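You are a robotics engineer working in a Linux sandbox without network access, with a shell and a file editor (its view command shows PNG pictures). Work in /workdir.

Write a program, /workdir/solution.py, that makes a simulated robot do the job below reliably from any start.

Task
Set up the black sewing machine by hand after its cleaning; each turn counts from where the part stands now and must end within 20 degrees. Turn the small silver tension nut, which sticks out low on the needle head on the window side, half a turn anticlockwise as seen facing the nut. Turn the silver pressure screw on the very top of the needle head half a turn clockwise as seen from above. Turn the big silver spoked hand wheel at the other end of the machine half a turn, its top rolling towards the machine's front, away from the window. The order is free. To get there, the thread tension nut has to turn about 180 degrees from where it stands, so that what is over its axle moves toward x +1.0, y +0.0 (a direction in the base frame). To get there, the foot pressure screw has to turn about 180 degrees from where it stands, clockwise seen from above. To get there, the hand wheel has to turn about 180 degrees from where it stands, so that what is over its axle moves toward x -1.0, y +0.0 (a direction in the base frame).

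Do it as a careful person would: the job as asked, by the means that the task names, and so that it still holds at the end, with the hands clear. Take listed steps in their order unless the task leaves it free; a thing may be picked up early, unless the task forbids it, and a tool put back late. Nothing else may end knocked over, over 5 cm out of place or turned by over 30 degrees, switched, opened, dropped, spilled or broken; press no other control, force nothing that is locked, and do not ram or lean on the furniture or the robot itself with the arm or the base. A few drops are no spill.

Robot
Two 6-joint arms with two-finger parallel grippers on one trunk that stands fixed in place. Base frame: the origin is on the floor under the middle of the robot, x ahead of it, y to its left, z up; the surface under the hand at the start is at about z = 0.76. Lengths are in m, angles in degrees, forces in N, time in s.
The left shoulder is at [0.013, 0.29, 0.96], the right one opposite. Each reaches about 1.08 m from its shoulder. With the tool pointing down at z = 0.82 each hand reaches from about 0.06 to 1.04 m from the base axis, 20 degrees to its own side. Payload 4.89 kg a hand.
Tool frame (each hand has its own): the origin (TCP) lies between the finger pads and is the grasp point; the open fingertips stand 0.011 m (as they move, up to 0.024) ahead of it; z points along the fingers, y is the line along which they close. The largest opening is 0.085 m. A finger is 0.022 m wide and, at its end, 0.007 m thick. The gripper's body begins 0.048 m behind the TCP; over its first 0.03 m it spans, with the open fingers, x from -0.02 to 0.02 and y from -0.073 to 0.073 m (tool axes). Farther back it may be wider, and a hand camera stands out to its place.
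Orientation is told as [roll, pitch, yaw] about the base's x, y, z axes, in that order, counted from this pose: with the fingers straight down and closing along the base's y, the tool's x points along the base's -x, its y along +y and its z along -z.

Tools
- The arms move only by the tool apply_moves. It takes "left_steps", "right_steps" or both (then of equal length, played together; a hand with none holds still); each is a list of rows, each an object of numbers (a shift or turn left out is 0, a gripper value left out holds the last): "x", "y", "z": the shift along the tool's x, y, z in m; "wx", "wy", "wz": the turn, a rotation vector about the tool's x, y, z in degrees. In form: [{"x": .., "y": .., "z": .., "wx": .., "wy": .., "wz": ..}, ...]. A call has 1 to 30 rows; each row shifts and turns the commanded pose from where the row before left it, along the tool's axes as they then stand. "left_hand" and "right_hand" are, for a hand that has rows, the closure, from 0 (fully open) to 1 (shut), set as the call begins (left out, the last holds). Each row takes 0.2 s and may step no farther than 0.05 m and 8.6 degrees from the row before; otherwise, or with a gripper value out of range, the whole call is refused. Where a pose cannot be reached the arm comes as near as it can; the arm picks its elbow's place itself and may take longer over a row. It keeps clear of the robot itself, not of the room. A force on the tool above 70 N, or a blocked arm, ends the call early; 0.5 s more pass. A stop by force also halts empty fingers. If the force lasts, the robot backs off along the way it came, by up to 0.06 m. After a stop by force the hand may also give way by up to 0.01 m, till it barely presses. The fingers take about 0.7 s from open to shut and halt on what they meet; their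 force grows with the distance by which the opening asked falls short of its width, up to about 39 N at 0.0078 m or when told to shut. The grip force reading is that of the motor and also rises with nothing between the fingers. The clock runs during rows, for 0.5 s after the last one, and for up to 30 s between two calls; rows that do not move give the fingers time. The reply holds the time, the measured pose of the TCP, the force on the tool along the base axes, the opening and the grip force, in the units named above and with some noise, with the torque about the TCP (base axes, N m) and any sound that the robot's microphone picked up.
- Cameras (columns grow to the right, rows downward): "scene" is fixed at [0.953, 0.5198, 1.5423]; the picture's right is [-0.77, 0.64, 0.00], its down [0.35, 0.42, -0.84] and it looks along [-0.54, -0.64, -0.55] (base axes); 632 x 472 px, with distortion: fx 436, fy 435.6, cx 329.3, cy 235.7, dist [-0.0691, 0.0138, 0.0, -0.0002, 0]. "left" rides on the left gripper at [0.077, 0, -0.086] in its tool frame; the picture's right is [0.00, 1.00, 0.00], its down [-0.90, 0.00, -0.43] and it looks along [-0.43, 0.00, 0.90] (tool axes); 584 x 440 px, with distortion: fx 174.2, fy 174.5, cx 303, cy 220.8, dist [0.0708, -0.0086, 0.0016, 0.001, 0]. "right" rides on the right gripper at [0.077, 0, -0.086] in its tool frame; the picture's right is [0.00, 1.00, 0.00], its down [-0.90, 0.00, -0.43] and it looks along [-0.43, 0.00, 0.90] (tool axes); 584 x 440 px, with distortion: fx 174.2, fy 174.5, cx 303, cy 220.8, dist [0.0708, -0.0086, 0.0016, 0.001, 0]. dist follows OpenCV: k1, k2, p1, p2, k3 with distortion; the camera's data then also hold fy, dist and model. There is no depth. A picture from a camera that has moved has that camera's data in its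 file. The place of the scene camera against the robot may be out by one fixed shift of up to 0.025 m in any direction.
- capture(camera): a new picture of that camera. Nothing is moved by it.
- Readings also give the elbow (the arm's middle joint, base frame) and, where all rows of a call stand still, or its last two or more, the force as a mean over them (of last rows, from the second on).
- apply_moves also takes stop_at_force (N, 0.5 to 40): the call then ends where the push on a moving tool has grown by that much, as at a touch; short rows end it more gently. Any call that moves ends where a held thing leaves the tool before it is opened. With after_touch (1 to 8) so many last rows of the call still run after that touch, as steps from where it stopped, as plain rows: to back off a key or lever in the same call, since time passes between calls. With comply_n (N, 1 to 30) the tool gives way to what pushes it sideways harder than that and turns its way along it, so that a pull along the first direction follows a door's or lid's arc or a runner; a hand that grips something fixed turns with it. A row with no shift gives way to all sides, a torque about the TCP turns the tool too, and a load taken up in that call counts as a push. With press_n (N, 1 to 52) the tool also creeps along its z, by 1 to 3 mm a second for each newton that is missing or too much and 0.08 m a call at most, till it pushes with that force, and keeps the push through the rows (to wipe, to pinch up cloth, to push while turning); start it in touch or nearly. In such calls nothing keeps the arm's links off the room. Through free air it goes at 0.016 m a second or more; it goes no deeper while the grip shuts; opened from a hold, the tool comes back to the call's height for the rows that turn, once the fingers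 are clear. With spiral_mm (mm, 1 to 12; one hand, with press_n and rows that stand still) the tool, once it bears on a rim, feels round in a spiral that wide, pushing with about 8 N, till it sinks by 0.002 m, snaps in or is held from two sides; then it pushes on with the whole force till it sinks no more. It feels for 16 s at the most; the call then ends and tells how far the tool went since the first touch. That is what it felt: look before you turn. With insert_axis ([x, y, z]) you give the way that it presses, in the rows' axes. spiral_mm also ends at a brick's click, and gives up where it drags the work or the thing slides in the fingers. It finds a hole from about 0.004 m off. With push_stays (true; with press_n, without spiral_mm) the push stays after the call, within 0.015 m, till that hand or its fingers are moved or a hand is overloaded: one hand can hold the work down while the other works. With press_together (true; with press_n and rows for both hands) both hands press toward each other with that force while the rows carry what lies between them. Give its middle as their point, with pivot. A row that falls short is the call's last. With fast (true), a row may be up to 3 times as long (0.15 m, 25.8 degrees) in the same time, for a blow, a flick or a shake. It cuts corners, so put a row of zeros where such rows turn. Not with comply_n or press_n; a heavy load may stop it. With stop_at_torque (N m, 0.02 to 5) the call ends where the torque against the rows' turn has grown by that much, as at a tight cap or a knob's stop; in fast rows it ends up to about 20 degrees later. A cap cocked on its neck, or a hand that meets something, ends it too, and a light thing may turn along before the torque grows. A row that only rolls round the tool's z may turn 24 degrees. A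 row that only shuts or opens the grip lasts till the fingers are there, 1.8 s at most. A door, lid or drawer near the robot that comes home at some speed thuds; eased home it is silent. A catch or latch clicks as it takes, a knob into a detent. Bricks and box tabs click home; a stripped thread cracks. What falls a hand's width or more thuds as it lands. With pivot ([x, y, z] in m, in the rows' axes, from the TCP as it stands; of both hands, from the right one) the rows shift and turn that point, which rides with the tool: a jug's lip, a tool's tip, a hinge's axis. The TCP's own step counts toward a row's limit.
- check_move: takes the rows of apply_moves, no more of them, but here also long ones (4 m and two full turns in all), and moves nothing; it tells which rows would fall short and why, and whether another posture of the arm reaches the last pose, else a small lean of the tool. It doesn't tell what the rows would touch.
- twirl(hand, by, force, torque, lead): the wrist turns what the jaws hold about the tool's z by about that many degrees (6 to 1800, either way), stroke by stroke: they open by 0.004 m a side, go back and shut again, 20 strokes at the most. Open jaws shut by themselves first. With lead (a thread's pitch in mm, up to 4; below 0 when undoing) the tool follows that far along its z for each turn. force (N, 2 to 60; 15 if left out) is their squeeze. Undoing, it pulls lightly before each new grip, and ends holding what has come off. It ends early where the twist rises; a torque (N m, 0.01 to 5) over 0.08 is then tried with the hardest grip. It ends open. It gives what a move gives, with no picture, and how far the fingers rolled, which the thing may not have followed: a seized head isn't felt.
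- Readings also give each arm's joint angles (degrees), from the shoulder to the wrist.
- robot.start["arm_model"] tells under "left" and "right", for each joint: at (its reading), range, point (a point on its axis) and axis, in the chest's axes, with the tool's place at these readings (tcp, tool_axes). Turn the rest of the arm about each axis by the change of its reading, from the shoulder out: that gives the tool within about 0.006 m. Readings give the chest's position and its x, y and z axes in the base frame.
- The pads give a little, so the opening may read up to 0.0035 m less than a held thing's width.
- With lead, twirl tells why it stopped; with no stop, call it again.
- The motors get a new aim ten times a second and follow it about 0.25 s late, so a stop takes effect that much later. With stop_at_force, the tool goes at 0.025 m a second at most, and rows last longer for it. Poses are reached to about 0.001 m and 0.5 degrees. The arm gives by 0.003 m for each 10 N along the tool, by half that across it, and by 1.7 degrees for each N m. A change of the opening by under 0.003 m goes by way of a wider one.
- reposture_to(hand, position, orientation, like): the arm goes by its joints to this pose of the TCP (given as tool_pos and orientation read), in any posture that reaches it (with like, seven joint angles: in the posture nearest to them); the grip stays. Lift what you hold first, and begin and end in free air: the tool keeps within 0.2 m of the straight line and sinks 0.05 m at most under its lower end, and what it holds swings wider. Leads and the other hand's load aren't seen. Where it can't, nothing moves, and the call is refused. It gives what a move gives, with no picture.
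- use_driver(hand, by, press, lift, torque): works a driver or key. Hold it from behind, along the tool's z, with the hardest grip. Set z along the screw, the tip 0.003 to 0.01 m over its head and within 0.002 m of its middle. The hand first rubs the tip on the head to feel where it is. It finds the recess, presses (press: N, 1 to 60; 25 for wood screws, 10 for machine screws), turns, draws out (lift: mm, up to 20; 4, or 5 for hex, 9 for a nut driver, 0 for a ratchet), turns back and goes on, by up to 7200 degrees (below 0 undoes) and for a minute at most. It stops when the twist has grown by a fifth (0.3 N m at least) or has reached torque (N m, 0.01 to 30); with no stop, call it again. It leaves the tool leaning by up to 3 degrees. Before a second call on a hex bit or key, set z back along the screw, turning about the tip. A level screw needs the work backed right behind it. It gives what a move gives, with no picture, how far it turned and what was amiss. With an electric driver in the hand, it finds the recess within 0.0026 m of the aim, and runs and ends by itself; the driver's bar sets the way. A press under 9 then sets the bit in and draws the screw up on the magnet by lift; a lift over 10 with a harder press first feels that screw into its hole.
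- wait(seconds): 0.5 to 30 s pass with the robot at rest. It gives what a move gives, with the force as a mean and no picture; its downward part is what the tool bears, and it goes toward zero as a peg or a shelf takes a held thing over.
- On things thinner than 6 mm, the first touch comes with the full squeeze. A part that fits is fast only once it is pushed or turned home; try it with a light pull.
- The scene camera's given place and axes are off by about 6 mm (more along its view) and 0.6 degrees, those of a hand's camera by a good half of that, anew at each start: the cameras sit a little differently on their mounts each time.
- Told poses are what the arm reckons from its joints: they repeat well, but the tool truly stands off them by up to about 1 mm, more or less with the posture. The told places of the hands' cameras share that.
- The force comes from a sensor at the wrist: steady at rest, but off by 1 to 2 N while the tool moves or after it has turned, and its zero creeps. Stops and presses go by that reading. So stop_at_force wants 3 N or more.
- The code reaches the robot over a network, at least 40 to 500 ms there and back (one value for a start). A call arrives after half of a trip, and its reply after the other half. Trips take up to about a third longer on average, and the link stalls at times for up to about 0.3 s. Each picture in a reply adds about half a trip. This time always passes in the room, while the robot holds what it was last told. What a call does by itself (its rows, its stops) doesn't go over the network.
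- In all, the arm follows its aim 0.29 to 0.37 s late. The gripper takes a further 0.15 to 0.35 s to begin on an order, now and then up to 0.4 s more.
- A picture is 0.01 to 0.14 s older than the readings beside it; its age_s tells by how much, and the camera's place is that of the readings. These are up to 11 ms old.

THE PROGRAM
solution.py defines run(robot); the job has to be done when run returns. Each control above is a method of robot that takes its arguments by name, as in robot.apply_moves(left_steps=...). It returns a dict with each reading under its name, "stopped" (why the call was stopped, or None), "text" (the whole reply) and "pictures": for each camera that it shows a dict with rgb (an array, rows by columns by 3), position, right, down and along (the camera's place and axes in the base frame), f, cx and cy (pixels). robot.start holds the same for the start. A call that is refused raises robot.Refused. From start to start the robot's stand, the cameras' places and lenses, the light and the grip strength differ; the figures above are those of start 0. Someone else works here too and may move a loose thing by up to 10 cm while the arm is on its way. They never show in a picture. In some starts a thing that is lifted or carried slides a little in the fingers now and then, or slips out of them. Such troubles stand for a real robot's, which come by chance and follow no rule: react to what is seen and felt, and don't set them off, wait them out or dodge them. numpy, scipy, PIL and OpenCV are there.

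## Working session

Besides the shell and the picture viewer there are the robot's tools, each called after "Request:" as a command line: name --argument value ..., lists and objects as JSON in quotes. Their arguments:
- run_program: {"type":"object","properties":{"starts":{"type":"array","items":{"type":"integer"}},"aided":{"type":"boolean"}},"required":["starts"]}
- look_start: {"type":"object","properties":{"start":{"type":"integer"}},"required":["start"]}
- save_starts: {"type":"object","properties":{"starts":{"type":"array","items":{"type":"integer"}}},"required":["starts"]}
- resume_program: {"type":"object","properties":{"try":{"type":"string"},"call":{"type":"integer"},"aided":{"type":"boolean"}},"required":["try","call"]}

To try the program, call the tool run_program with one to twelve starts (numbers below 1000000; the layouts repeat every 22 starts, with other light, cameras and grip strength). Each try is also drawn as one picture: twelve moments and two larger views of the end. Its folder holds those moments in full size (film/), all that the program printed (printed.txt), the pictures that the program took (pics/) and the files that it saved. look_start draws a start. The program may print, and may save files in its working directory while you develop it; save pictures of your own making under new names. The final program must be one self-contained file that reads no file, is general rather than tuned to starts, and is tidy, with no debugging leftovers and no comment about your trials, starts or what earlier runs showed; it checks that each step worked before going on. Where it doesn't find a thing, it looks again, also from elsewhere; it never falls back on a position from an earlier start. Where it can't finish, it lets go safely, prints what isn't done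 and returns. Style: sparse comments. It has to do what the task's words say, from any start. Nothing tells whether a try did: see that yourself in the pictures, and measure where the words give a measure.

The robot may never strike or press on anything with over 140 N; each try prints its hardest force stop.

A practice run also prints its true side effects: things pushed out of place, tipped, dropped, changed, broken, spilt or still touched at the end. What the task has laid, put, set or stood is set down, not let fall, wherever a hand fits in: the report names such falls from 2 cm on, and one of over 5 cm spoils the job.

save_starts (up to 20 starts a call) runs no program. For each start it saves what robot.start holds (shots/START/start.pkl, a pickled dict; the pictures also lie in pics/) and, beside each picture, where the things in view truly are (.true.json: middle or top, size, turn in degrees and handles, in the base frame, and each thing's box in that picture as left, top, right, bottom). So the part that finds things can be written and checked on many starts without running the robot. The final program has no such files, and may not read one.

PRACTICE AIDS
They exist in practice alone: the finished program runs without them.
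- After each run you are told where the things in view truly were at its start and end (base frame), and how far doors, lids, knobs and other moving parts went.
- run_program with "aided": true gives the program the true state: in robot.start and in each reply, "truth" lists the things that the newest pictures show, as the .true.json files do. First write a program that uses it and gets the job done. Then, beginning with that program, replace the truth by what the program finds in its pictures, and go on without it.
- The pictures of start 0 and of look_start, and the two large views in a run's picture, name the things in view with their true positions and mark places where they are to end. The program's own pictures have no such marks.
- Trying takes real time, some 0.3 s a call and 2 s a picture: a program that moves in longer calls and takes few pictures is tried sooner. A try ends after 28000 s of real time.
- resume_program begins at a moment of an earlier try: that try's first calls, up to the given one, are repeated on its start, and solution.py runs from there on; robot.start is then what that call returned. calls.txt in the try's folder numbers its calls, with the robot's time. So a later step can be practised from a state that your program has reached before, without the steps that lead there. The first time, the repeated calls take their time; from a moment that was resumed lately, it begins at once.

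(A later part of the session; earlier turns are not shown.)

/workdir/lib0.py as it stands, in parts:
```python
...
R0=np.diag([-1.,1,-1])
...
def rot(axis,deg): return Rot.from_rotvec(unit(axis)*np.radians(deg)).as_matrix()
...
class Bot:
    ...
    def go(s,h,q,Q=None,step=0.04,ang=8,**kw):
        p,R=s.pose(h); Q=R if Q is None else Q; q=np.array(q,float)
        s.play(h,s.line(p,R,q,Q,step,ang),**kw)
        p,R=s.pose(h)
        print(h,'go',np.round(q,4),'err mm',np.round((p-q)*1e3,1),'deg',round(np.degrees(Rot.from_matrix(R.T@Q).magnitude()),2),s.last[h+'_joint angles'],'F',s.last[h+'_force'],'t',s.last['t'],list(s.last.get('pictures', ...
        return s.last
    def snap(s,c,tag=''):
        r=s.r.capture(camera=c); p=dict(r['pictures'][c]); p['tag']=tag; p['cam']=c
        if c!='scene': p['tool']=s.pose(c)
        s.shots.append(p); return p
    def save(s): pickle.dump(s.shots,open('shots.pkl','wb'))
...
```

Request:
run_program --starts '[0]' --aided true

```text
start 0: the program ran to its end; ended at 28 s after 25 calls; force stops 0; side effects: none; picture: runs/004_start0/film.png
truly, at the start (base frame, m): thread tension nut middle [0.691, 0.091, 0.912], turned to 0.0 degrees (shut 0.0, open 240.0); foot pressure screw middle [0.664, 0.061, 1.018], turned to 0.0 degrees (shut 0.0, open 240.0); hand wheel middle [0.65, -0.253, 0.978], turned to 0.0 degrees (shut 0.0, open 360.0); bobbin winder middle [0.632, -0.217, 1.026], slid to -0.0 (shut 0.0, open 0.006); winder spindle shaft middle [0.65, -0.23, 1.036], turned to 0.0 degrees (shut 0.0, open 360.0); red thread spool middle [0.651, -0.16, 1.033], turned -90.0 degrees; clutch knob middle [0.65, -0.268, 0.978], turned to 0.0 degrees (shut 0.0, open 70.0); stitch length lever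 middle [0.599, -0.171, 0.908], slid to 0.027 (shut 0.0, open 0.041); sewing machine middle [0.663, -0.097, 0.913], turned to -0.0 degrees (shut 0.0, open 48.0)
truly, at the end (base frame, m): thread tension nut middle [0.691, 0.091, 0.912], turned to 0.0 degrees (shut 0.0, open 240.0); foot pressure screw middle [0.664, 0.061, 1.018], turned to 0.0 degrees (shut 0.0, open 240.0); hand wheel middle [0.65, -0.253, 0.978], turned to 0.0 degrees (shut 0.0, open 360.0); clutch knob middle [0.65, -0.268, 0.978], turned to 0.0 degrees (shut 0.0, open 70.0); presser foot lever middle [0.716, 0.057, 0.946], turned to 68.0 degrees (shut 0.0, open 70.0); presser foot middle [0.662, 0.06, 0.902], slid to 0.0085 (shut 0.0, open 0.011); needle bar middle [0.647, 0.06, 0.955], slid to 0.0 (shut -0.001, open 0.028); take-up lever middle [0.673, 0.064, 0.987], slid to 0.0 (shut -0.001, open 0.04); slide plate middle [0.644, 0.113, 0.827], slid to 0.0 (shut 0.0, open 0.058); winder spindle shaft middle [0.65, -0.23, 1.036], turned to 0.0 degrees (shut 0.0, open 360.0); bobbin winder middle [0.632, -0.217, 1.026], slid to -0.0 (shut 0.0, open 0.006); feed dog middle [0.647, 0.06, 0.825], slid to 0.0 (shut -0.003, open 0.005); motor pulley middle [0.728, -0.239, 0.934], turned to 0.0 degrees (shut 0.0, open 360.0); red thread spool middle [0.651, -0.16, 1.033], turned -90.0 degrees; accessory box lid middle [0.648, -0.278, 0.827], turned to -0.0 degrees (shut 0.0, open 125.0); stitch length lever middle [0.599, -0.171, 0.908], slid to 0.027 (shut 0.0, open 0.041)
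truly, parts that move: thread tension nut turns from 0 (shut) to 240 (open) degrees: 0 at the start, 0 to 0 on the way, 0 at the end; foot pressure screw turns from 0 (shut) to 240 (open) degrees: 0 at the start, 0 to 0 on the way, 0 at the end; hand wheel turns from 0 (shut) to 360 (open) degrees: 0 at the start, 0 to 0 on the way, 0 at the end; bobbin winder slides from 0 (shut) to 6 (open) mm: -0 at the start, -0 to -0 on the way, -0 at the end; winder spindle shaft turns from 0 (shut) to 360 (open) degrees: 0 at the start, 0 to 0 on the way, 0 at the end; clutch knob turns from 0 (shut) to 70 (open) degrees: 0 at the start, 0 to 0 on the way, 0 at the end; stitch length lever slides from 0 (shut) to 41 (open) mm: 27 at the start, 27 to 27 on the way, 27 at the end; sewing machine turns from 0 (shut) to 48 (open) degrees: -0 at the start, -0 to -0 on the way, -0 at the end
': 'sewing machine', 'centre': [0.663, -0.097, 0.913], 'moves': 'turns', 'axis': [0.0, 1.0, 0.0], 'pivot': [0.743, -0.05, 0.825], 'now': -0.0, 'shut_open': [0.0, 48.0]}]
['Refused', 'start']
left go [0.664 0.061 1.218] err mm [ 0.3 -0.6  0.2] deg 0.1 [19.8, 31.9, 0.0, 37.3, 69.0, 90.0, 19.7] F [-0.2, -0.2, -0.8] t 2.6 []
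t: 2.6
left_tool_pos: [0.6643, 0.0604, 1.2182]
left_orientation: [0.0, 0.1, 0.0]
left_force: [-0.2, -0.2, -0.8]
left_wrist_torque: [0.03, -0.02, 0.0]
left_grip_width: 0.0853
left_grip_force: 0.1
left_joint angles: [19.8, 31.9, 0.0, 37.3, 69.0, 90.0, 19.7]
left_elbow: [0.2689, 0.3371, 1.3211]
right_tool_pos: [0.427, -0.2052, 1.2641]
right_orientation: [-0.2, 0.2, 0.1]
right_force: [-0.1, -0.5, 0.2]
right_wrist_torque: [0.07, 0.0, -0.01]
right_grip_width: 0.0853
right_grip_force: 0.1
right_joint angles: [12.1, -8.9, 0.0, 80.1, 70.9, 90.2, 12.0]
right_elbow: [-0.0062, -0.4271, 1.38]
left joints allow a turn about the tool's z of: [190.0, -150.0]
chest position: [0.0, 0.0, 0.96]
chest axes: [[1.0, -0.0001, 0.0001], [0.0001, 1.0, 0.0], [-0.0001, 0.0, 1.0]]
dict_keys(['stopped', 'text', 'taken', 'truth', 'pictures']) taken
left go [0.664 0.061 1.078] err mm [0.1 0.5 0. ] deg 0.0 [19.7, 27.8, 0.0, 64.5, 92.3, 90.0, 19.7] F [0.1, -0.1, -0.8] t 4.8 []
left go [0.664 0.061 1.058] err mm [ 0.5  0.  -1. ] deg 0.14 [19.7, 28.1, 0.0, 67.1, 95.1, 89.9, -70.4] F [-2.7, -3.2, -5.3] t 8.3 []
left go [0.664 0.181 1.078] err mm [-0.2  0.2  0.5] deg 0.4 [-6.3, 15.7, 0.0, 90.4, 100.4, 45.4, -98.8] F [-2.3, -5.6, -5.1] t 10.7 []
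left go [0.691 0.211 0.962] err mm [-0.3  0.1 -0.4] deg 0.38 [-14.5, 32.0, 0.0, 93.8, 82.6, 20.5, -134.8] F [-2.4, -5.1, -3.7] t 12.6 []
left go [0.691 0.141 0.932] err mm [-0.6 -0.7  0.5] deg 0.43 [-8.1, 34.9, 0.0, 97.7, 104.1, 17.2, -119.7] F [-1.1, -5.3, -4.6] t 14.2 []
left go [0.691 0.141 0.932] err mm [ 0.3  0.1 -0.4] deg 0.28 [-8.1, 34.9, 0.0, 98.0, 105.2, 17.3, -28.6] F [-1.7, -3.1, -1.2] t 17.8 []
right go [ 0.65  -0.257  1.178] err mm [-0.2  0.2  0.5] deg 0.17 [2.8, 14.9, 0.0, 67.8, 82.6, 90.1, 2.7] F [-0.8, -0.1, 0.1] t 20.6 []
right go [ 0.65  -0.257  1.088] err mm [0.5 0.5 0.1] deg 0.17 [2.9, 14.7, 0.0, 81.3, 96.1, 90.1, 2.8] F [0.4, 0.1, 0.3] t 22.3 []
right go [ 0.65  -0.337  1.098] err mm [-0.2 -0.4 -0.9] deg 0.14 [-20.1, 13.0, 0.0, 86.4, 83.5, 52.9, -25.4] F [-1.7, 0.3, 0.1] t 24.7 []
right go [ 0.65  -0.347  1.008] err mm [-1.   0.5 -0.1] deg 0.37 [-28.0, 27.6, 0.0, 89.8, 56.9, 31.1, -64.0] F [-2.9, 0.3, 1.3] t 26.8 []
```

```bash
cd /workdir; ls runs/004_start0 runs/004_start0/pics; cat runs/004_start0/calls.txt | cut -c1-200; cat > vw.py <<'E'
import pickle,sys,cv2,numpy as np
from PIL import Image
def proj(p,X):
    X=np.atleast_2d(X)-p['position']; c=np.stack([X@p['right'],X@p['down'],X@p['along']],1)
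    x=c[:,0]/c[:,2]; y=c[:,1]/c[:,2]; k1,k2,p1,p2,k3=p['dist']; r=x*x+y*y; g=1+k1*r+k2*r*r+k3*r**3
    return np.stack([p['f']*(x*g+2*p1*x*y+p2*(r+2*x*x))+p['cx'],p['fy']*(y*g+p1*(r+2*y*y)+2*p2*x*y)+p['cy']],1)
def crop(p,X,half,size=700,gamma=1.0):
    u,v=proj(p,X)[0]; s=size/(2*half)
    M=np.array([[s,0,size/2-s*u],[0,s,size/2-s*v]])
    im=cv2.warpAffine(p['rgb'],M,(size,size),flags=cv2.INTER_CUBIC)
    return (255*(im/255.)**gamma).astype(np.uint8)
def mont(ims,n,path):
    h=max(i.shape[0] for i in ims); w=max(i.shape[1] for i in ims)
    W=np.zeros((h*((len(ims)+n-1)//n),w*n,3),np.uint8)
    for k,i in enumerate(ims):
        if i.ndim==2: i=np.dstack([i]*3)
        W[h*(k//n):h*(k//n)+i.shape[0],w*(k%n):w*(k%n)+i.shape[1]]=i
    Image.fromarray(W).save(path)
E
python3 -c "
from vw import *
S=pickle.load(open('runs/004_start0/shots.pkl','rb'))
mont([p['rgb'] for p in S],3,'pics/a.png')
"
```

```text
runs/004_start0:
calls.txt
film
film.png
pics
printed.txt
shots.pkl
solution.py

runs/004_start0/pics:
000_left.json
000_left.png
000_right.json
000_right.png
000_scene.json
000_scene.png
002_left.json
002_left.png
003_left.json
003_left.png
005_left.json
005_left.png
008_left.json
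008_left.png
011_left.json
011_left.png
013_left.json
013_left.png
015_left.json
015_left.png
018_left.json
018_left.png
019_scene.json
019_scene.png
021_right.json
021_right.png
023_right.json
023_right.png
026_right.json
026_right.png
028_right.json
028_right.png
029_scene.json
029_scene.png
1 2.6 s apply_moves
2 2.8 s capture
3 3.1 s capture
4 4.8 s apply_moves
5 5.0 s capture
6 8.3 s apply_moves
7 8.5 s capture
8 10.7 s apply_moves
9 10.9 s capture
10 12.6 s apply_moves
11 12.8 s capture
12 14.2 s apply_moves
13 14.4 s capture
14 17.8 s apply_moves
15 18.0 s capture
16 18.3 s capture
17 20.6 s apply_moves
18 20.8 s capture
19 22.3 s apply_moves
20 22.5 s capture
21 24.7 s apply_moves
22 24.9 s capture
23 26.8 s apply_moves
24 27.0 s capture
25 27.3 s capture
```

View /workdir/pics/a.png

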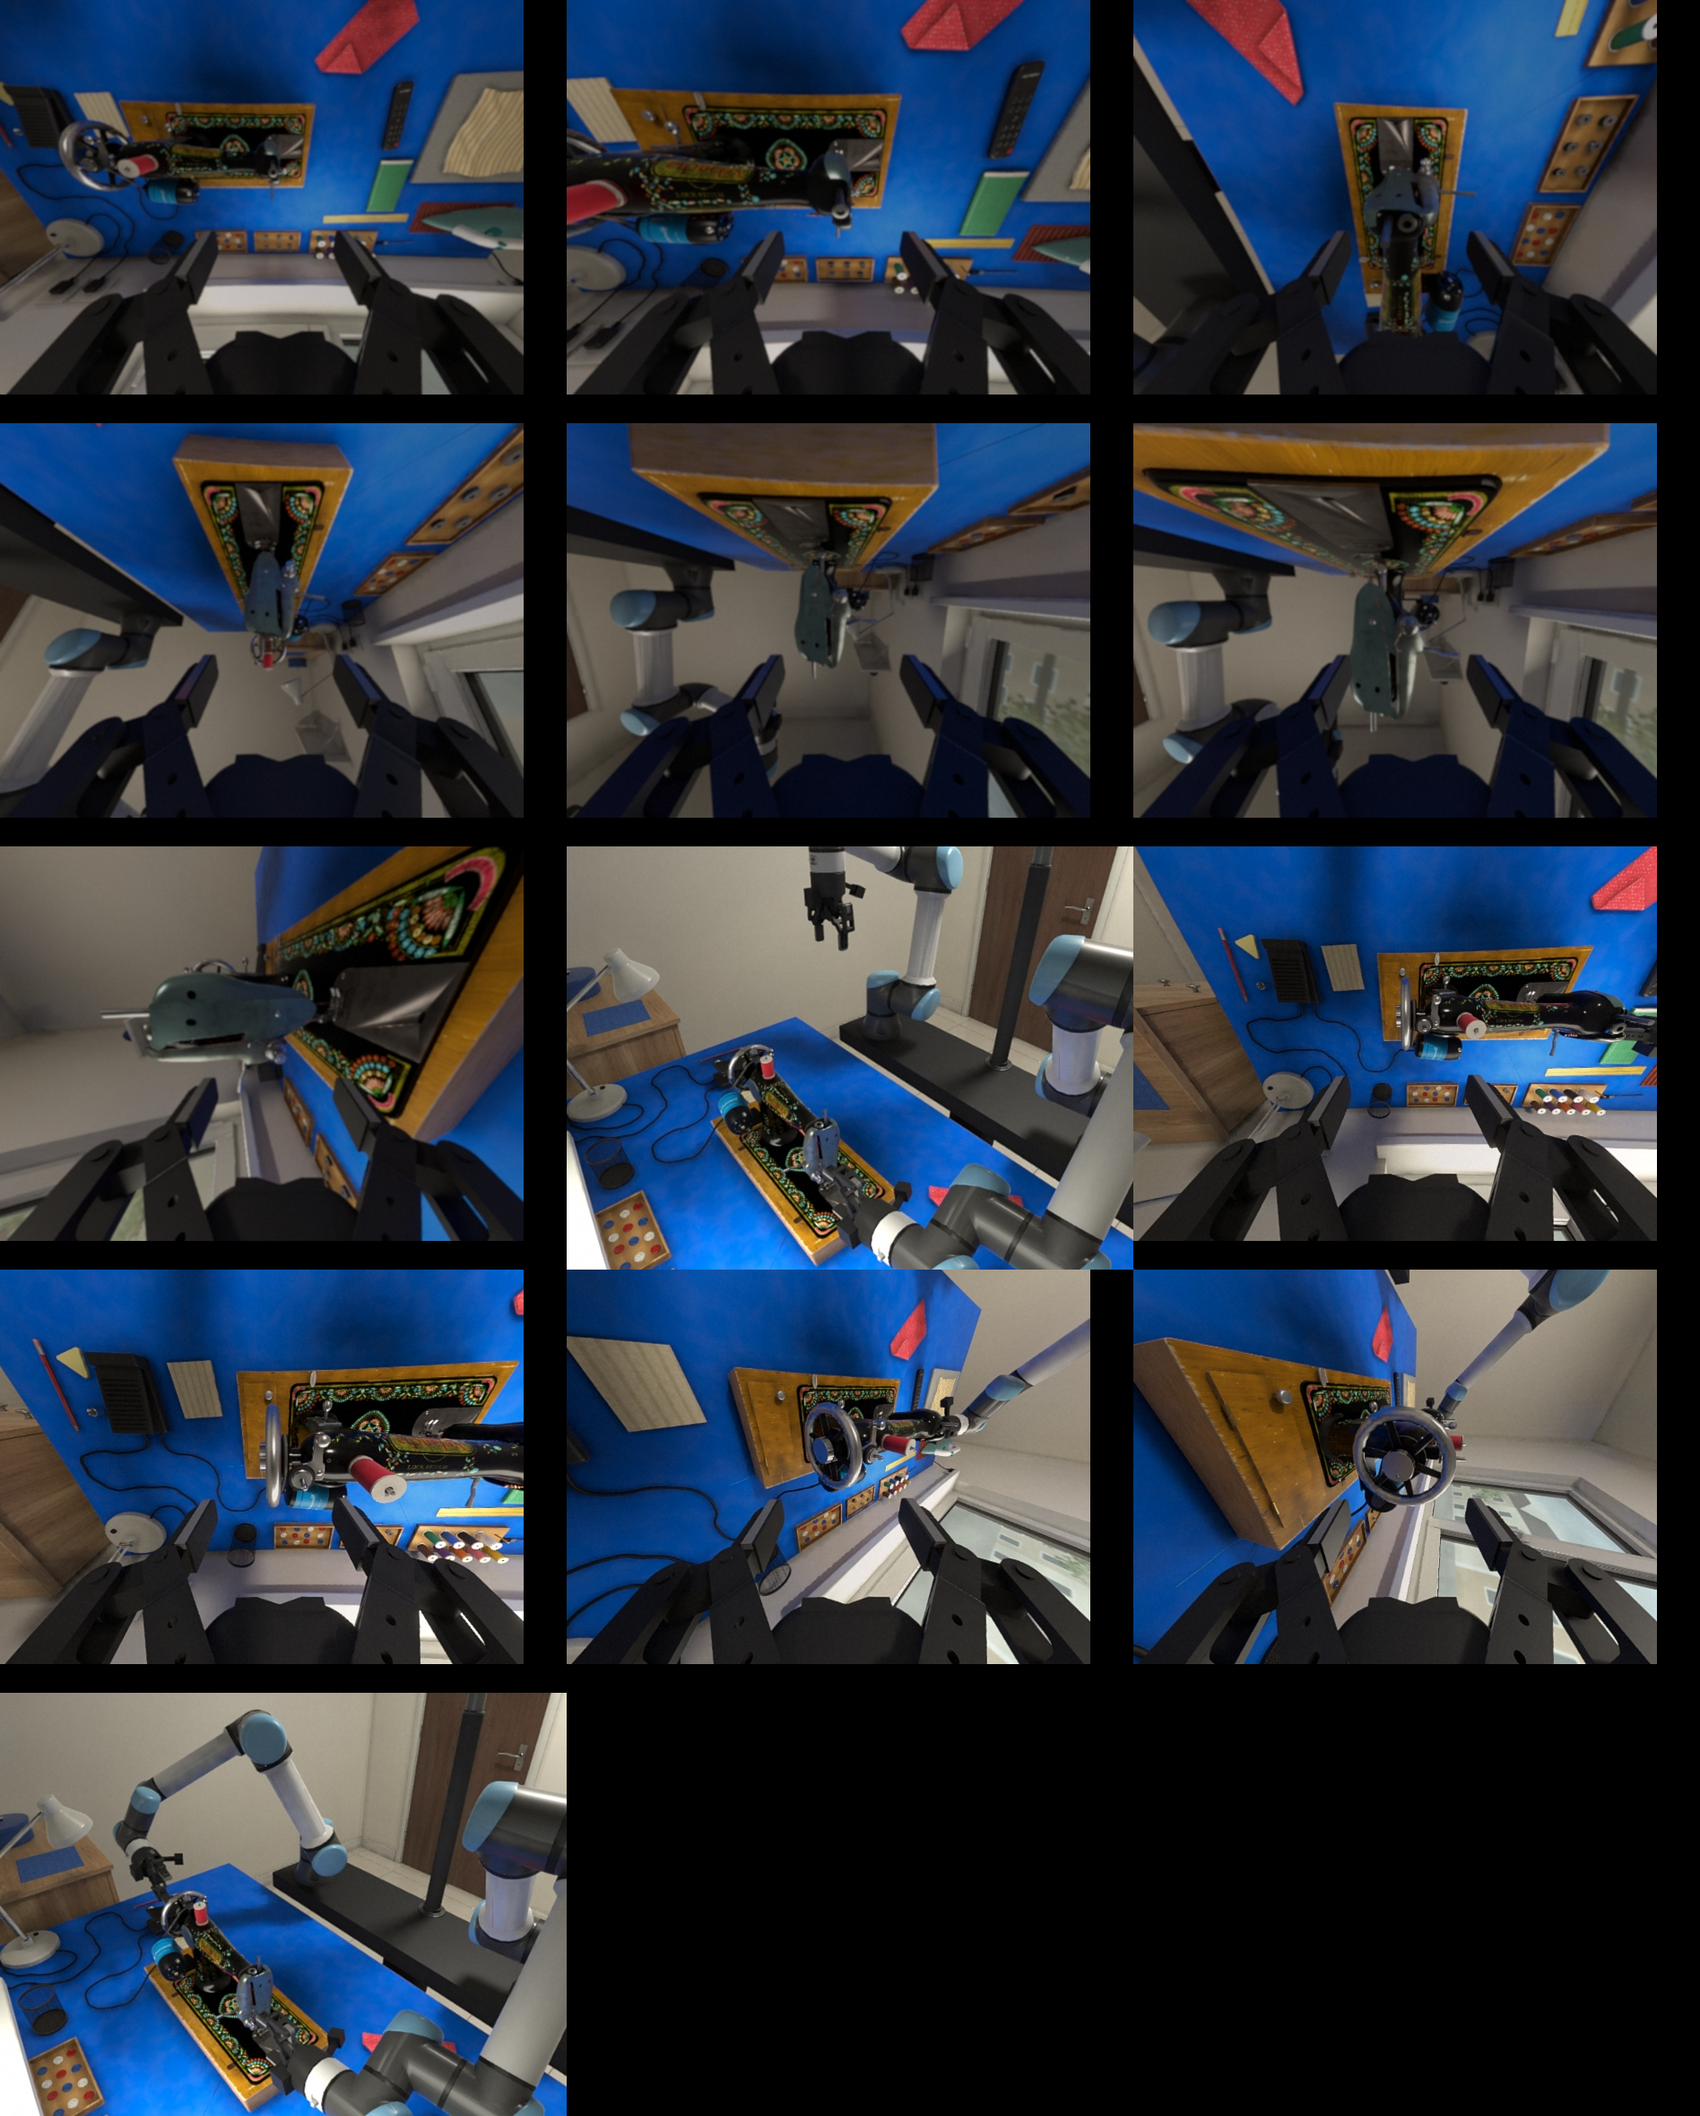

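```bash
cd /workdir; python3 -c "
from vw import *
S=pickle.load(open('runs/004_start0/shots.pkl','rb'))
Sc=np.array([0.664,0.061,1.018]); N=np.array([0.691,0.091,0.912]); W=np.array([0.65,-0.257,0.978])
mont([crop(S[1],Sc,50,500,.6),crop(S[2],Sc,50,500,.6),crop(S[3],(Sc+N)/2,60,500,.6),crop(S[4],N,50,500,.6),crop(S[5],N,50,500,.6),crop(S[6],N,50,500,.6),crop(S[9],W,90,500,.7),crop(S[10],W,70,500,.7),crop(S[11],W,70,500,.7)],3,'pics/a.png')
"
```

```text
(no output)
```

View /workdir/pics/a.png

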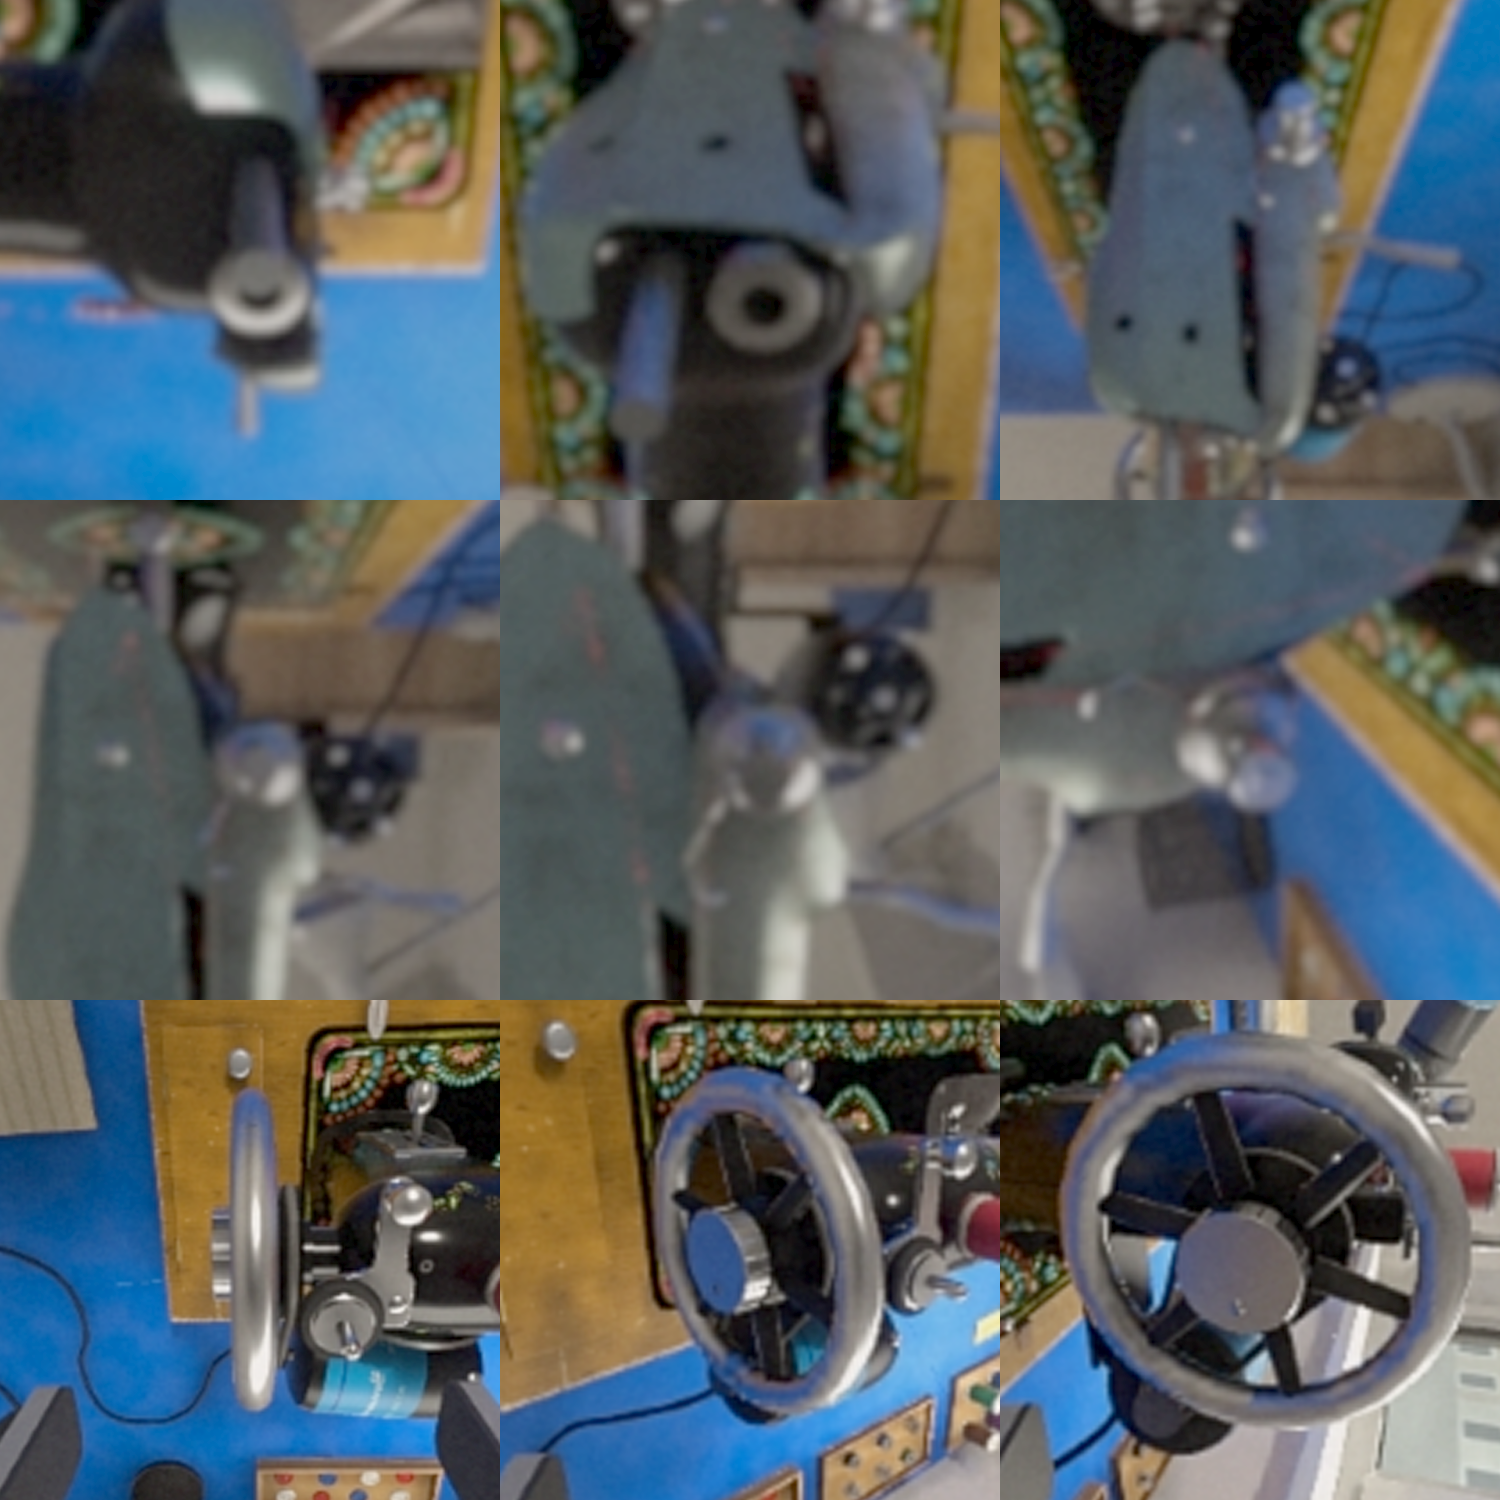

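```bash
cd /workdir; python3 -c "
import cv2,numpy as np
for s in range(40):
    o=[]
    for c in ('left','right'):
        g=cv2.imread(f'shots/{s}/pics/000_{c}.png',0).astype(np.float32)
        a=cv2.GaussianBlur(g,(0,0),0.7);b=cv2.GaussianBlur(g,(0,0),2)
        ga=np.hypot(cv2.Sobel(a,-1,1,0),cv2.Sobel(a,-1,0,1)); gb=np.hypot(cv2.Sobel(b,-1,1,0),cv2.Sobel(b,-1,0,1))
        n=np.median(abs(cv2.Laplacian(g,-1)))
        o+=[round(float(np.percentile(ga,99.5)/np.percentile(gb,99.5)),2),float(n),round(float(g.mean()))]
    print(s,o)
from vw import *
mont([np.array(Image.open(f'shots/{s}/pics/000_right.png')) for s in range(1,13)],3,'pics/a.png')
"
```

```text
0 [1.56, 2.0, 50, 1.89, 3.0, 68]
1 [1.8, 4.0, 63, 1.74, 3.0, 62]
2 [1.84, 3.0, 77, 1.59, 3.0, 69]
3 [1.78, 3.0, 64, 1.98, 4.0, 60]
4 [1.73, 2.0, 71, 1.71, 3.0, 62]
5 [1.78, 2.0, 77, 1.79, 5.0, 79]
6 [1.7, 3.0, 69, 1.75, 6.0, 76]
7 [1.79, 4.0, 71, 1.78, 2.0, 83]
8 [1.69, 2.0, 65, 1.81, 3.0, 61]
9 [1.86, 3.0, 79, 1.76, 4.0, 97]
10 [1.78, 5.0, 81, 1.84, 3.0, 88]
11 [1.58, 2.0, 84, 1.79, 4.0, 82]
12 [1.91, 2.0, 78, 1.87, 2.0, 93]
13 [1.87, 5.0, 66, 1.79, 4.0, 77]
14 [1.72, 3.0, 81, 1.77, 3.0, 81]
15 [1.7, 3.0, 66, 1.76, 3.0, 61]
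16 [1.78, 6.0, 83, 1.84, 2.0, 81]
17 [1.78, 2.0, 67, 1.98, 3.0, 72]
18 [1.79, 4.0, 89, 1.6, 4.0, 86]
19 [1.82, 2.0, 72, 1.76, 4.0, 65]
20 [1.89, 3.0, 63, 1.7, 3.0, 71]
21 [1.68, 2.0, 70, 1.93, 3.0, 80]
22 [1.82, 3.0, 78, 1.87, 3.0, 88]
23 [1.56, 3.0, 57, 1.72, 3.0, 65]
24 [1.63, 2.0, 74, 1.82, 2.0, 74]
25 [1.76, 5.0, 72, 1.83, 2.0, 76]
26 [1.81, 3.0, 76, 2.04, 3.0, 70]
27 [1.9, 3.0, 79, 1.71, 2.0, 72]
28 [1.89, 5.0, 64, 1.75, 3.0, 70]
29 [1.94, 3.0, 72, 1.95, 5.0, 72]
30 [1.74, 2.0, 94, 2.09, 3.0, 85]
31 [1.82, 4.0, 72, 1.73, 2.0, 69]
32 [1.75, 4.0, 70, 1.83, 3.0, 92]
33 [1.96, 3.0, 75, 1.8, 2.0, 96]
34 [1.66, 2.0, 70, 1.72, 3.0, 72]
35 [1.87, 6.0, 73, 1.98, 3.0, 87]
36 [1.66, 4.0, 62, 2.03, 2.0, 73]
37 [1.99, 4.0, 67, 1.99, 4.0, 62]
38 [1.66, 2.0, 65, 1.99, 5.0, 69]
39 [1.8, 4.0, 78, 1.7, 2.0, 69]
```

View /workdir/pics/a.png

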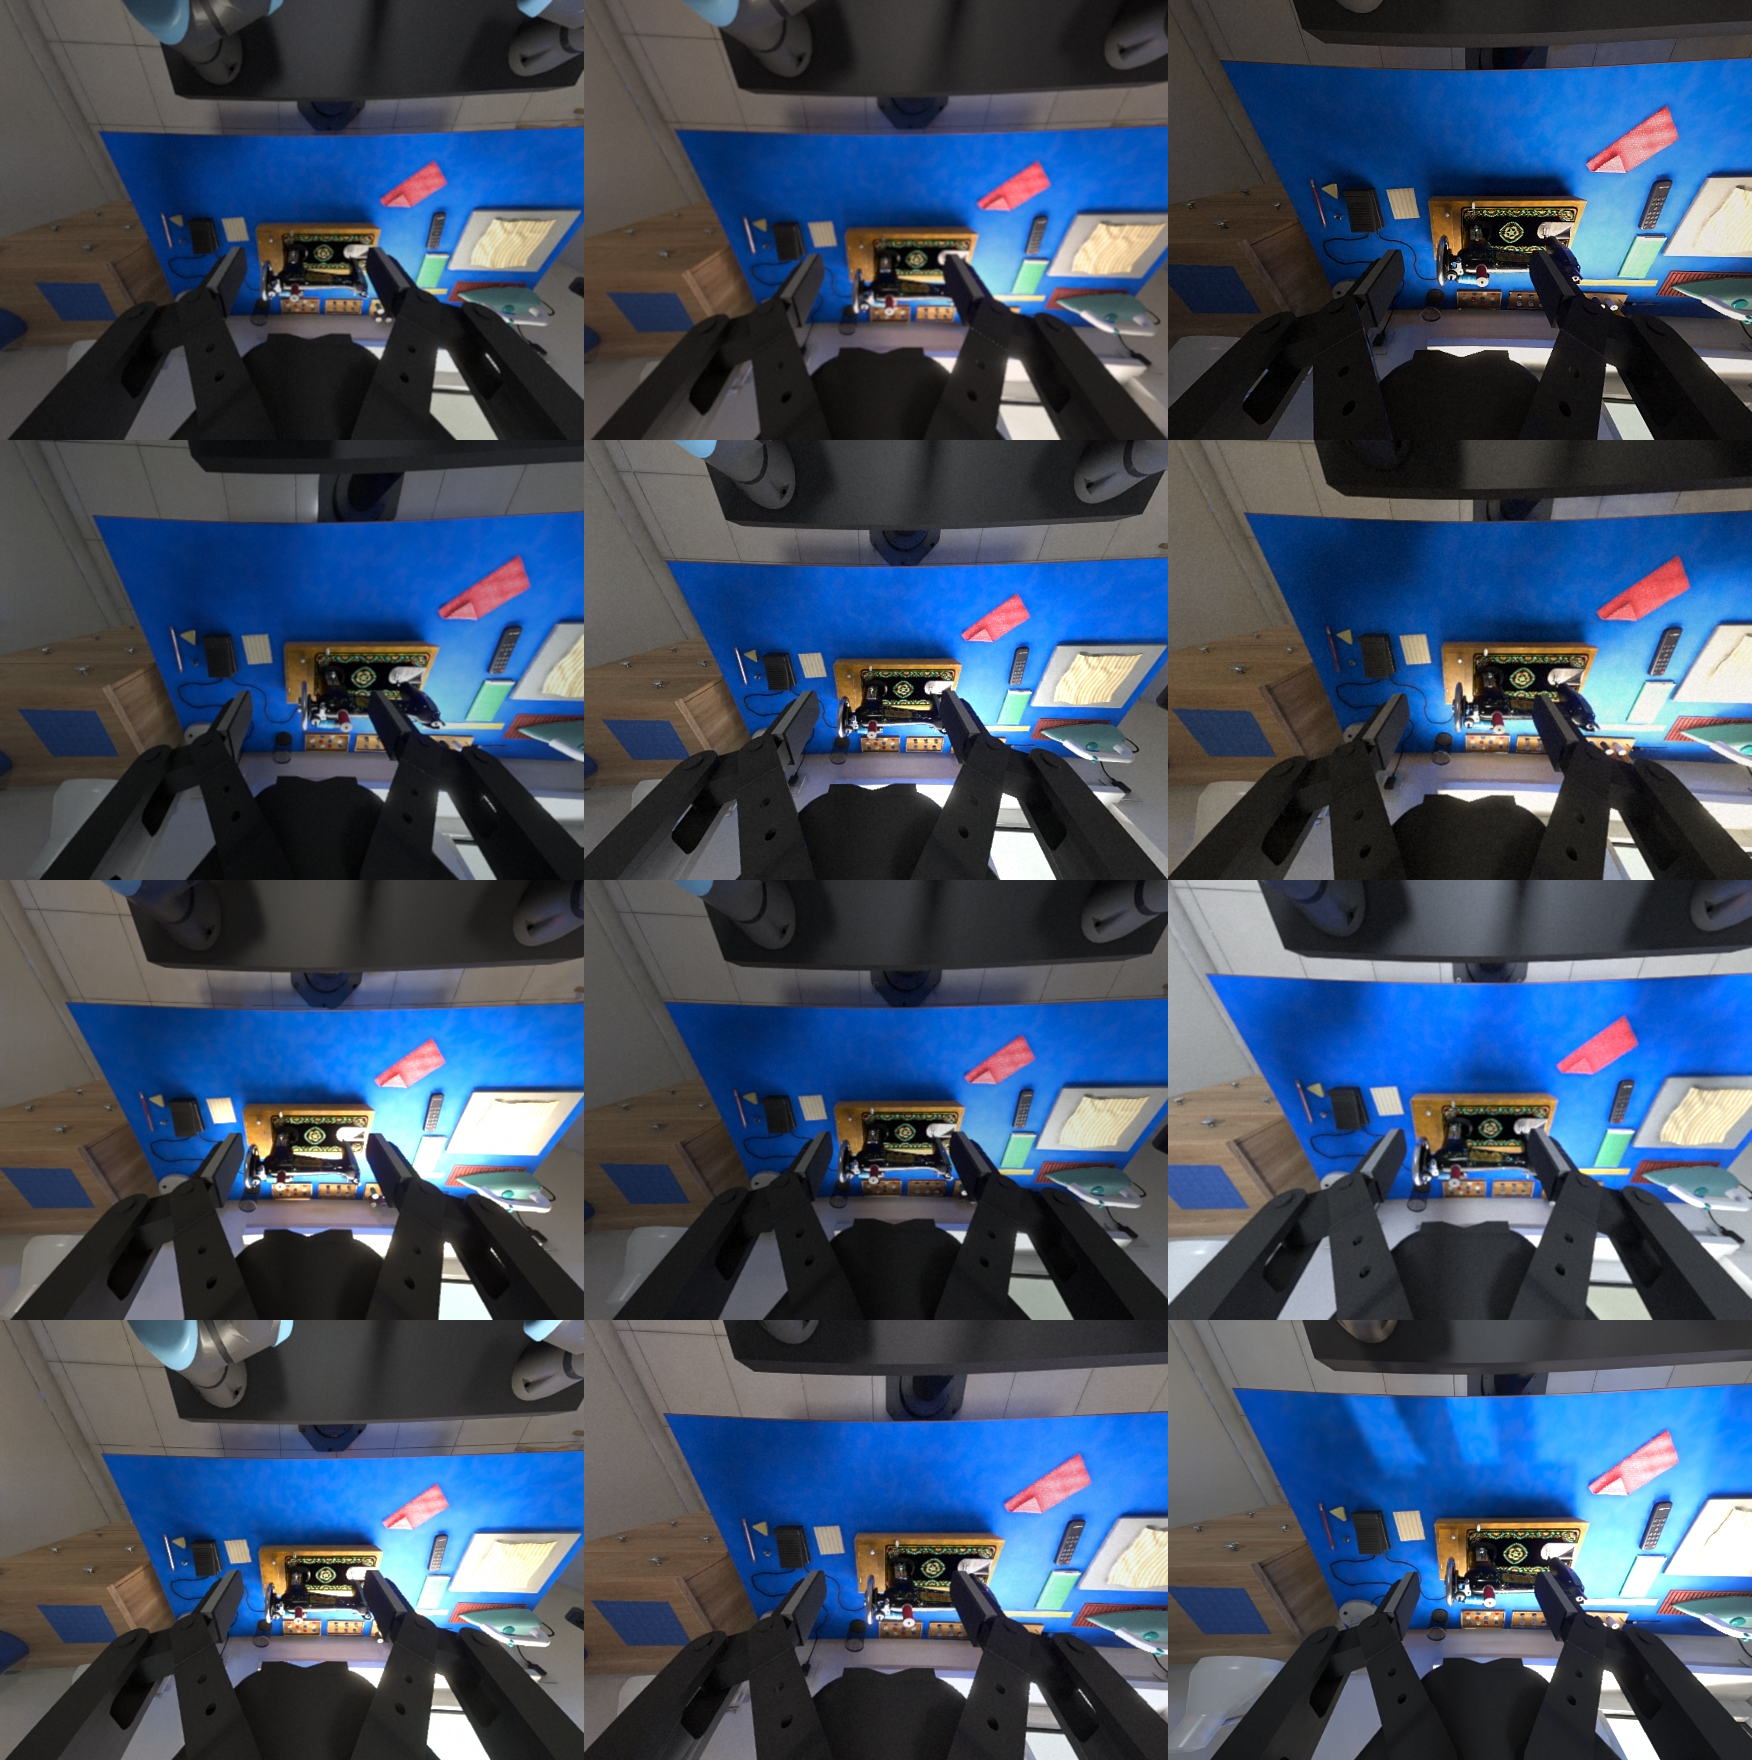

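```bash
cd /workdir; cat lib0.py > solution.py; cat >> solution.py <<'E'
def run(robot):
    b=Bot(robot)
    S=np.array([0.664,0.061,1.018]); N=np.array([0.691,0.091,0.912]); W=np.array([0.65,-0.257,0.978])
    Z=[0,0,1];X=[1,0,0];Y=[0,1,0]
    b.go('left',S+[0.077,0,0.05],R0); b.snap('left','screwtop')
    b.go('left',S+[0.02,0,0.045],R0); b.snap('left','screw')
    b.go('left',S+[0.0,0,0.04],rot(Z,90)@R0); b.snap('left','screw')
    b.go('left',S+[0.0,0.077,0.04],rot(Z,90)@R0); b.snap('left','screwtop')
    b.go('left',S+[0.03,0.12,-0.0],rot(Z,90)@R0); b.snap('left','nuttop')
    b.go('left',N+[0.0,0.10,0.04],rot(Z,90)@R0); b.snap('left','nuttop')
    U=rot(X,-80)@rot(Z,90)@R0
    b.go('left',N+[0,0.10,0.03],rot(X,-45)@rot(Z,90)@R0); b.snap('left','nut')
    b.go('left',N+[0,0.06,0.04],U); b.snap('left','nut')
    b.go('left',N+[0,0.03,0.005],U); b.snap('left','nut')
    b.go('left',N+[0,0.03,0.005],rot(U[:,2],-80)@U); b.snap('left','nut')
    b.go('left',N+[0,0.03,0.005],U)
    b.go('left',N+[0,0.03,0.005],rot(U[:,2],80)@U); b.snap('left','nut')
    b.snap('scene')
    b.go('left',N+[0,0.10,0.10],rot(X,-45)@R0)
    b.go('left',N+[0,0.10,0.16],R0)
    b.go('left',N+[-0.02,0.05,0.10],R0);b.snap('left','nutside')
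    b.go('left',N+[-0.02,0.05,0.03],R0);b.snap('left','nutside')
    b.go('left',N+[-0.02,0.10,0.2],R0)
    b.go('right',W+[0.077,0,0.15],R0); b.snap('right','wheel')
    b.go('right',W+[0.077,0,0.09],R0); b.snap('right','wheel')
    b.go('right',W+[0.0,0,0.10],R0); b.snap('right','wheel')
    b.go('right',W+[-0.10,0,0.06],rot(Y,-45)@R0); b.snap('right','wheel')
    b.go('right',W+[-0.11,0,-0.02],rot(Y,-70)@R0); b.snap('right','wheel')
    b.go('right',W+[-0.10,-0.03,0.12],R0)
    b.go('right',W+[0,-0.1,0.10],rot(X,45)@rot(Z,-90)@R0); b.snap('right','wheel')
    b.go('right',W+[0,-0.06,-0.06],rot(X,85)@rot(Z,-90)@R0); b.snap('right','wheel')
    b.snap('scene')
    b.save()
E
```

```text
(no output)
```

Request:
run_program --starts '[37]' --aided true

```text
start 37: the program ran to its end; ended at 57 s after 47 calls; force stops 1, the hardest at 70 N; side effects: none; picture: runs/005_start37/film.png
truly, at the start (base frame, m): thread tension nut middle [0.691, 0.091, 0.912], turned to 0.0 degrees (shut 0.0, open 240.0); foot pressure screw middle [0.664, 0.061, 1.018], turned to 0.0 degrees (shut 0.0, open 240.0); hand wheel middle [0.65, -0.253, 0.978], turned to 0.0 degrees (shut 0.0, open 360.0); bobbin winder middle [0.632, -0.217, 1.026], slid to -0.0 (shut 0.0, open 0.006); red thread spool middle [0.651, -0.16, 1.033], turned -90.0 degrees; winder spindle shaft middle [0.65, -0.23, 1.036], turned to 0.0 degrees (shut 0.0, open 360.0); clutch knob middle [0.65, -0.268, 0.978], turned to 0.0 degrees (shut 0.0, open 70.0); stitch length lever middle [0.599, -0.171, 0.908], slid to 0.027 (shut 0.0, open 0.041)
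truly, at the end (base frame, m): thread tension nut middle [0.691, 0.091, 0.912], turned to 0.0 degrees (shut 0.0, open 240.0); foot pressure screw middle [0.664, 0.061, 1.018], turned to 0.0 degrees (shut 0.0, open 240.0); hand wheel middle [0.65, -0.253, 0.978], turned to -0.0 degrees (shut 0.0, open 360.0); clutch knob middle [0.65, -0.268, 0.978], turned to 0.0 degrees (shut 0.0, open 70.0); accessory box lid middle [0.648, -0.279, 0.827], turned to -0.0 degrees (shut 0.0, open 125.0); motor pulley middle [0.728, -0.24, 0.934], turned to -0.0 degrees (shut 0.0, open 360.0); winder spindle shaft middle [0.65, -0.23, 1.036], turned to -0.0 degrees (shut 0.0, open 360.0); bobbin winder middle [0.632, -0.217, 1.026], slid to -0.0 (shut 0.0, open 0.006); stitch length lever middle [0.599, -0.171, 0.908], slid to 0.027 (shut 0.0, open 0.041); take-up lever middle [0.673, 0.064, 0.987], slid to 0.0 (shut -0.001, open 0.04); bed latch middle [0.554, -0.179, 0.83], turned to 0.0 degrees (shut 0.0, open 90.0); red thread spool middle [0.651, -0.16, 1.033], turned -90.0 degrees; blue thread end middle [0.772, -0.334, 0.76]; beige trial scrap middle [0.575, -0.425, 0.763], its own corners [[0.517, -0.384, 0.763], [0.523, -0.474, 0.763], [0.633, -0.466, 0.763], [0.627, -0.376, 0.763]], 100% lying open; needle bar middle [0.647, 0.06, 0.955], slid to 0.0 (shut -0.001, open 0.028); motor cord middle [0.812, -0.37, 0.784]
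truly, parts that move: thread tension nut turns from 0 (shut) to 240 (open) degrees: 0 at the start, 0 to 0 on the way, 0 at the end; foot pressure screw turns from 0 (shut) to 240 (open) degrees: 0 at the start, 0 to 0 on the way, 0 at the end; hand wheel turns from 0 (shut) to 360 (open) degrees: 0 at the start, 0 to 0 on the way, -0 at the end; bobbin winder slides from 0 (shut) to 6 (open) mm: -0 at the start, -0 to -0 on the way, -0 at the end; winder spindle shaft turns from 0 (shut) to 360 (open) degrees: 0 at the start, 0 to 0 on the way, -0 at the end; clutch knob turns from 0 (shut) to 70 (open) degrees: 0 at the start, 0 to 0 on the way, 0 at the end; stitch length lever slides from 0 (shut) to 41 (open) mm: 27 at the start, 27 to 27 on the way, 27 at the end; presser foot lever turns from 0 (shut) to 70 (open) degrees: 68 at the start, 68 to 68.4 on the way, 68.4 at the end
, 72.4, 95.7, 89.9, 8.4] F [-0.6, 0.7, -0.2] t 32.9 []
left go [0.671 0.141 1.012] err mm [-0.4  0.9  0.3] deg 0.1 [13.0, 24.5, 0.0, 79.1, 103.7, 90.1, 13.0] F [0.0, 0.4, 0.7] t 34.3 []
STOP t: 35.7
left_tool_pos: [0.6706, 0.1415, 0.9917]
left_orientation: [-0.3, 0.0, -0.1]
left_force: [-0.7, 1.6, 1.9]
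left_wrist_torque: [-0.19, -0.02, -0.04]
left_grip_width: 0.0851
left_grip_force: 0.0
left_joint angles: [12.9, 25.2, 0.0, 81.2, 106.5, 89.8, 12.8]
left_elbow: [0.2349, 0.3729, 1.3439]
right_tool_pos: [0.3662, -0.126, 1.2641]
right_orientation: [0.1, 0.0, 0.0]
right_force: [0.4, -0.3, -0.1]
right_wrist_torque: [0.05, 0.06, -0.01]
right_grip_width: 0.0851
right_grip_force: 0.1
right_joint angles: [25.4, -9.2, 0.0, 80.4, 71.1, 89.9, 25.3]
right_elbow: [-0.0052, -0.443, 1.3789]
left joints allow a turn about the tool's z of: [180.0, -160.0]
chest position: [-0.0002, -0.0001, 0.9599]
chest axes: [[1.0, 0.0, 0.0001], [0.0, 1.0, 0.0], [-0.0001, 0.0, 1.0]]
stops so far: 1, the hardest at 70 N
stopped in row 2 (left hand): the force on the tool passed its limit at 70 N (the readings are from after the stop); the commanded pose is now the measured one
left go [0.671 0.141 0.942] err mm [-0.4  0.5 49.7] deg 0.32 [12.9, 25.2, 0.0, 81.2, 106.5, 89.8, 12.8] F [-0.7, 1.6, 1.9] t 35.7 []
left go [0.671 0.191 1.112] err mm [0.3 0.1 0.4] deg 0.14 [8.6, 20.1, 0.0, 70.6, 90.8, 89.9, 8.6] F [-0.3, 0.0, -0.5] t 37.6 []
right go [ 0.727 -0.257  1.128] err mm [-0.5 -0.5 -0.2] deg 0.24 [2.4, 25.4, 0.0, 60.8, 86.0, 89.9, 2.3] F [0.7, 0.1, -0.2] t 40.7 []
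right go [ 0.727 -0.257  1.068] err mm [ 0.6 -0.3 -0.4] deg 0.17 [2.5, 25.5, 0.0, 69.4, 95.1, 90.1, 2.4] F [0.5, 0.1, 0.2] t 42.2 []
right go [ 0.65  -0.257  1.078] err mm [ 0.6  0.2 -0.1] deg 0.4 [2.8, 14.7, 0.0, 82.8, 97.9, 90.1, 2.8] F [0.4, 0.7, -0.3] t 43.7 []
right go [ 0.55  -0.257  1.038] err mm [-0.8  1.2  0.6] deg 0.47 [5.4, -6.3, 0.0, 134.3, 172.4, 93.9, 4.0] F [1.6, -0.3, -0.8] t 46.0 []
right go [ 0.54  -0.257  0.958] err mm [ 0.5 -0.6  0.2] deg 0.13 [6.3, 27.4, 0.0, 146.9, 244.1, 96.1, 2.3] F [1.8, -1.1, -1.1] t 48.0 []
right go [ 0.55  -0.287  1.098] err mm [-0.2  0.7 -0.1] deg 0.37 [0.1, 0.0, 0.0, 96.6, 96.7, 90.3, -0.1] F [0.2, -0.2, -0.1] t 50.9 []
right go [ 0.65  -0.357  1.078] err mm [-0.3 -0.7 -0.4] deg 0.36 [-23.4, 15.0, 0.0, 87.4, 80.4, 49.5, 58.4] F [5.9, 1.2, -2.2] t 54.3 []
right go [ 0.65  -0.317  0.918] err mm [0.6 0.5 0.4] deg 0.55 [-26.0, 39.2, 0.0, 90.8, 51.7, 26.0, 10.4] F [6.0, 2.7, -3.1] t 56.5 []
```

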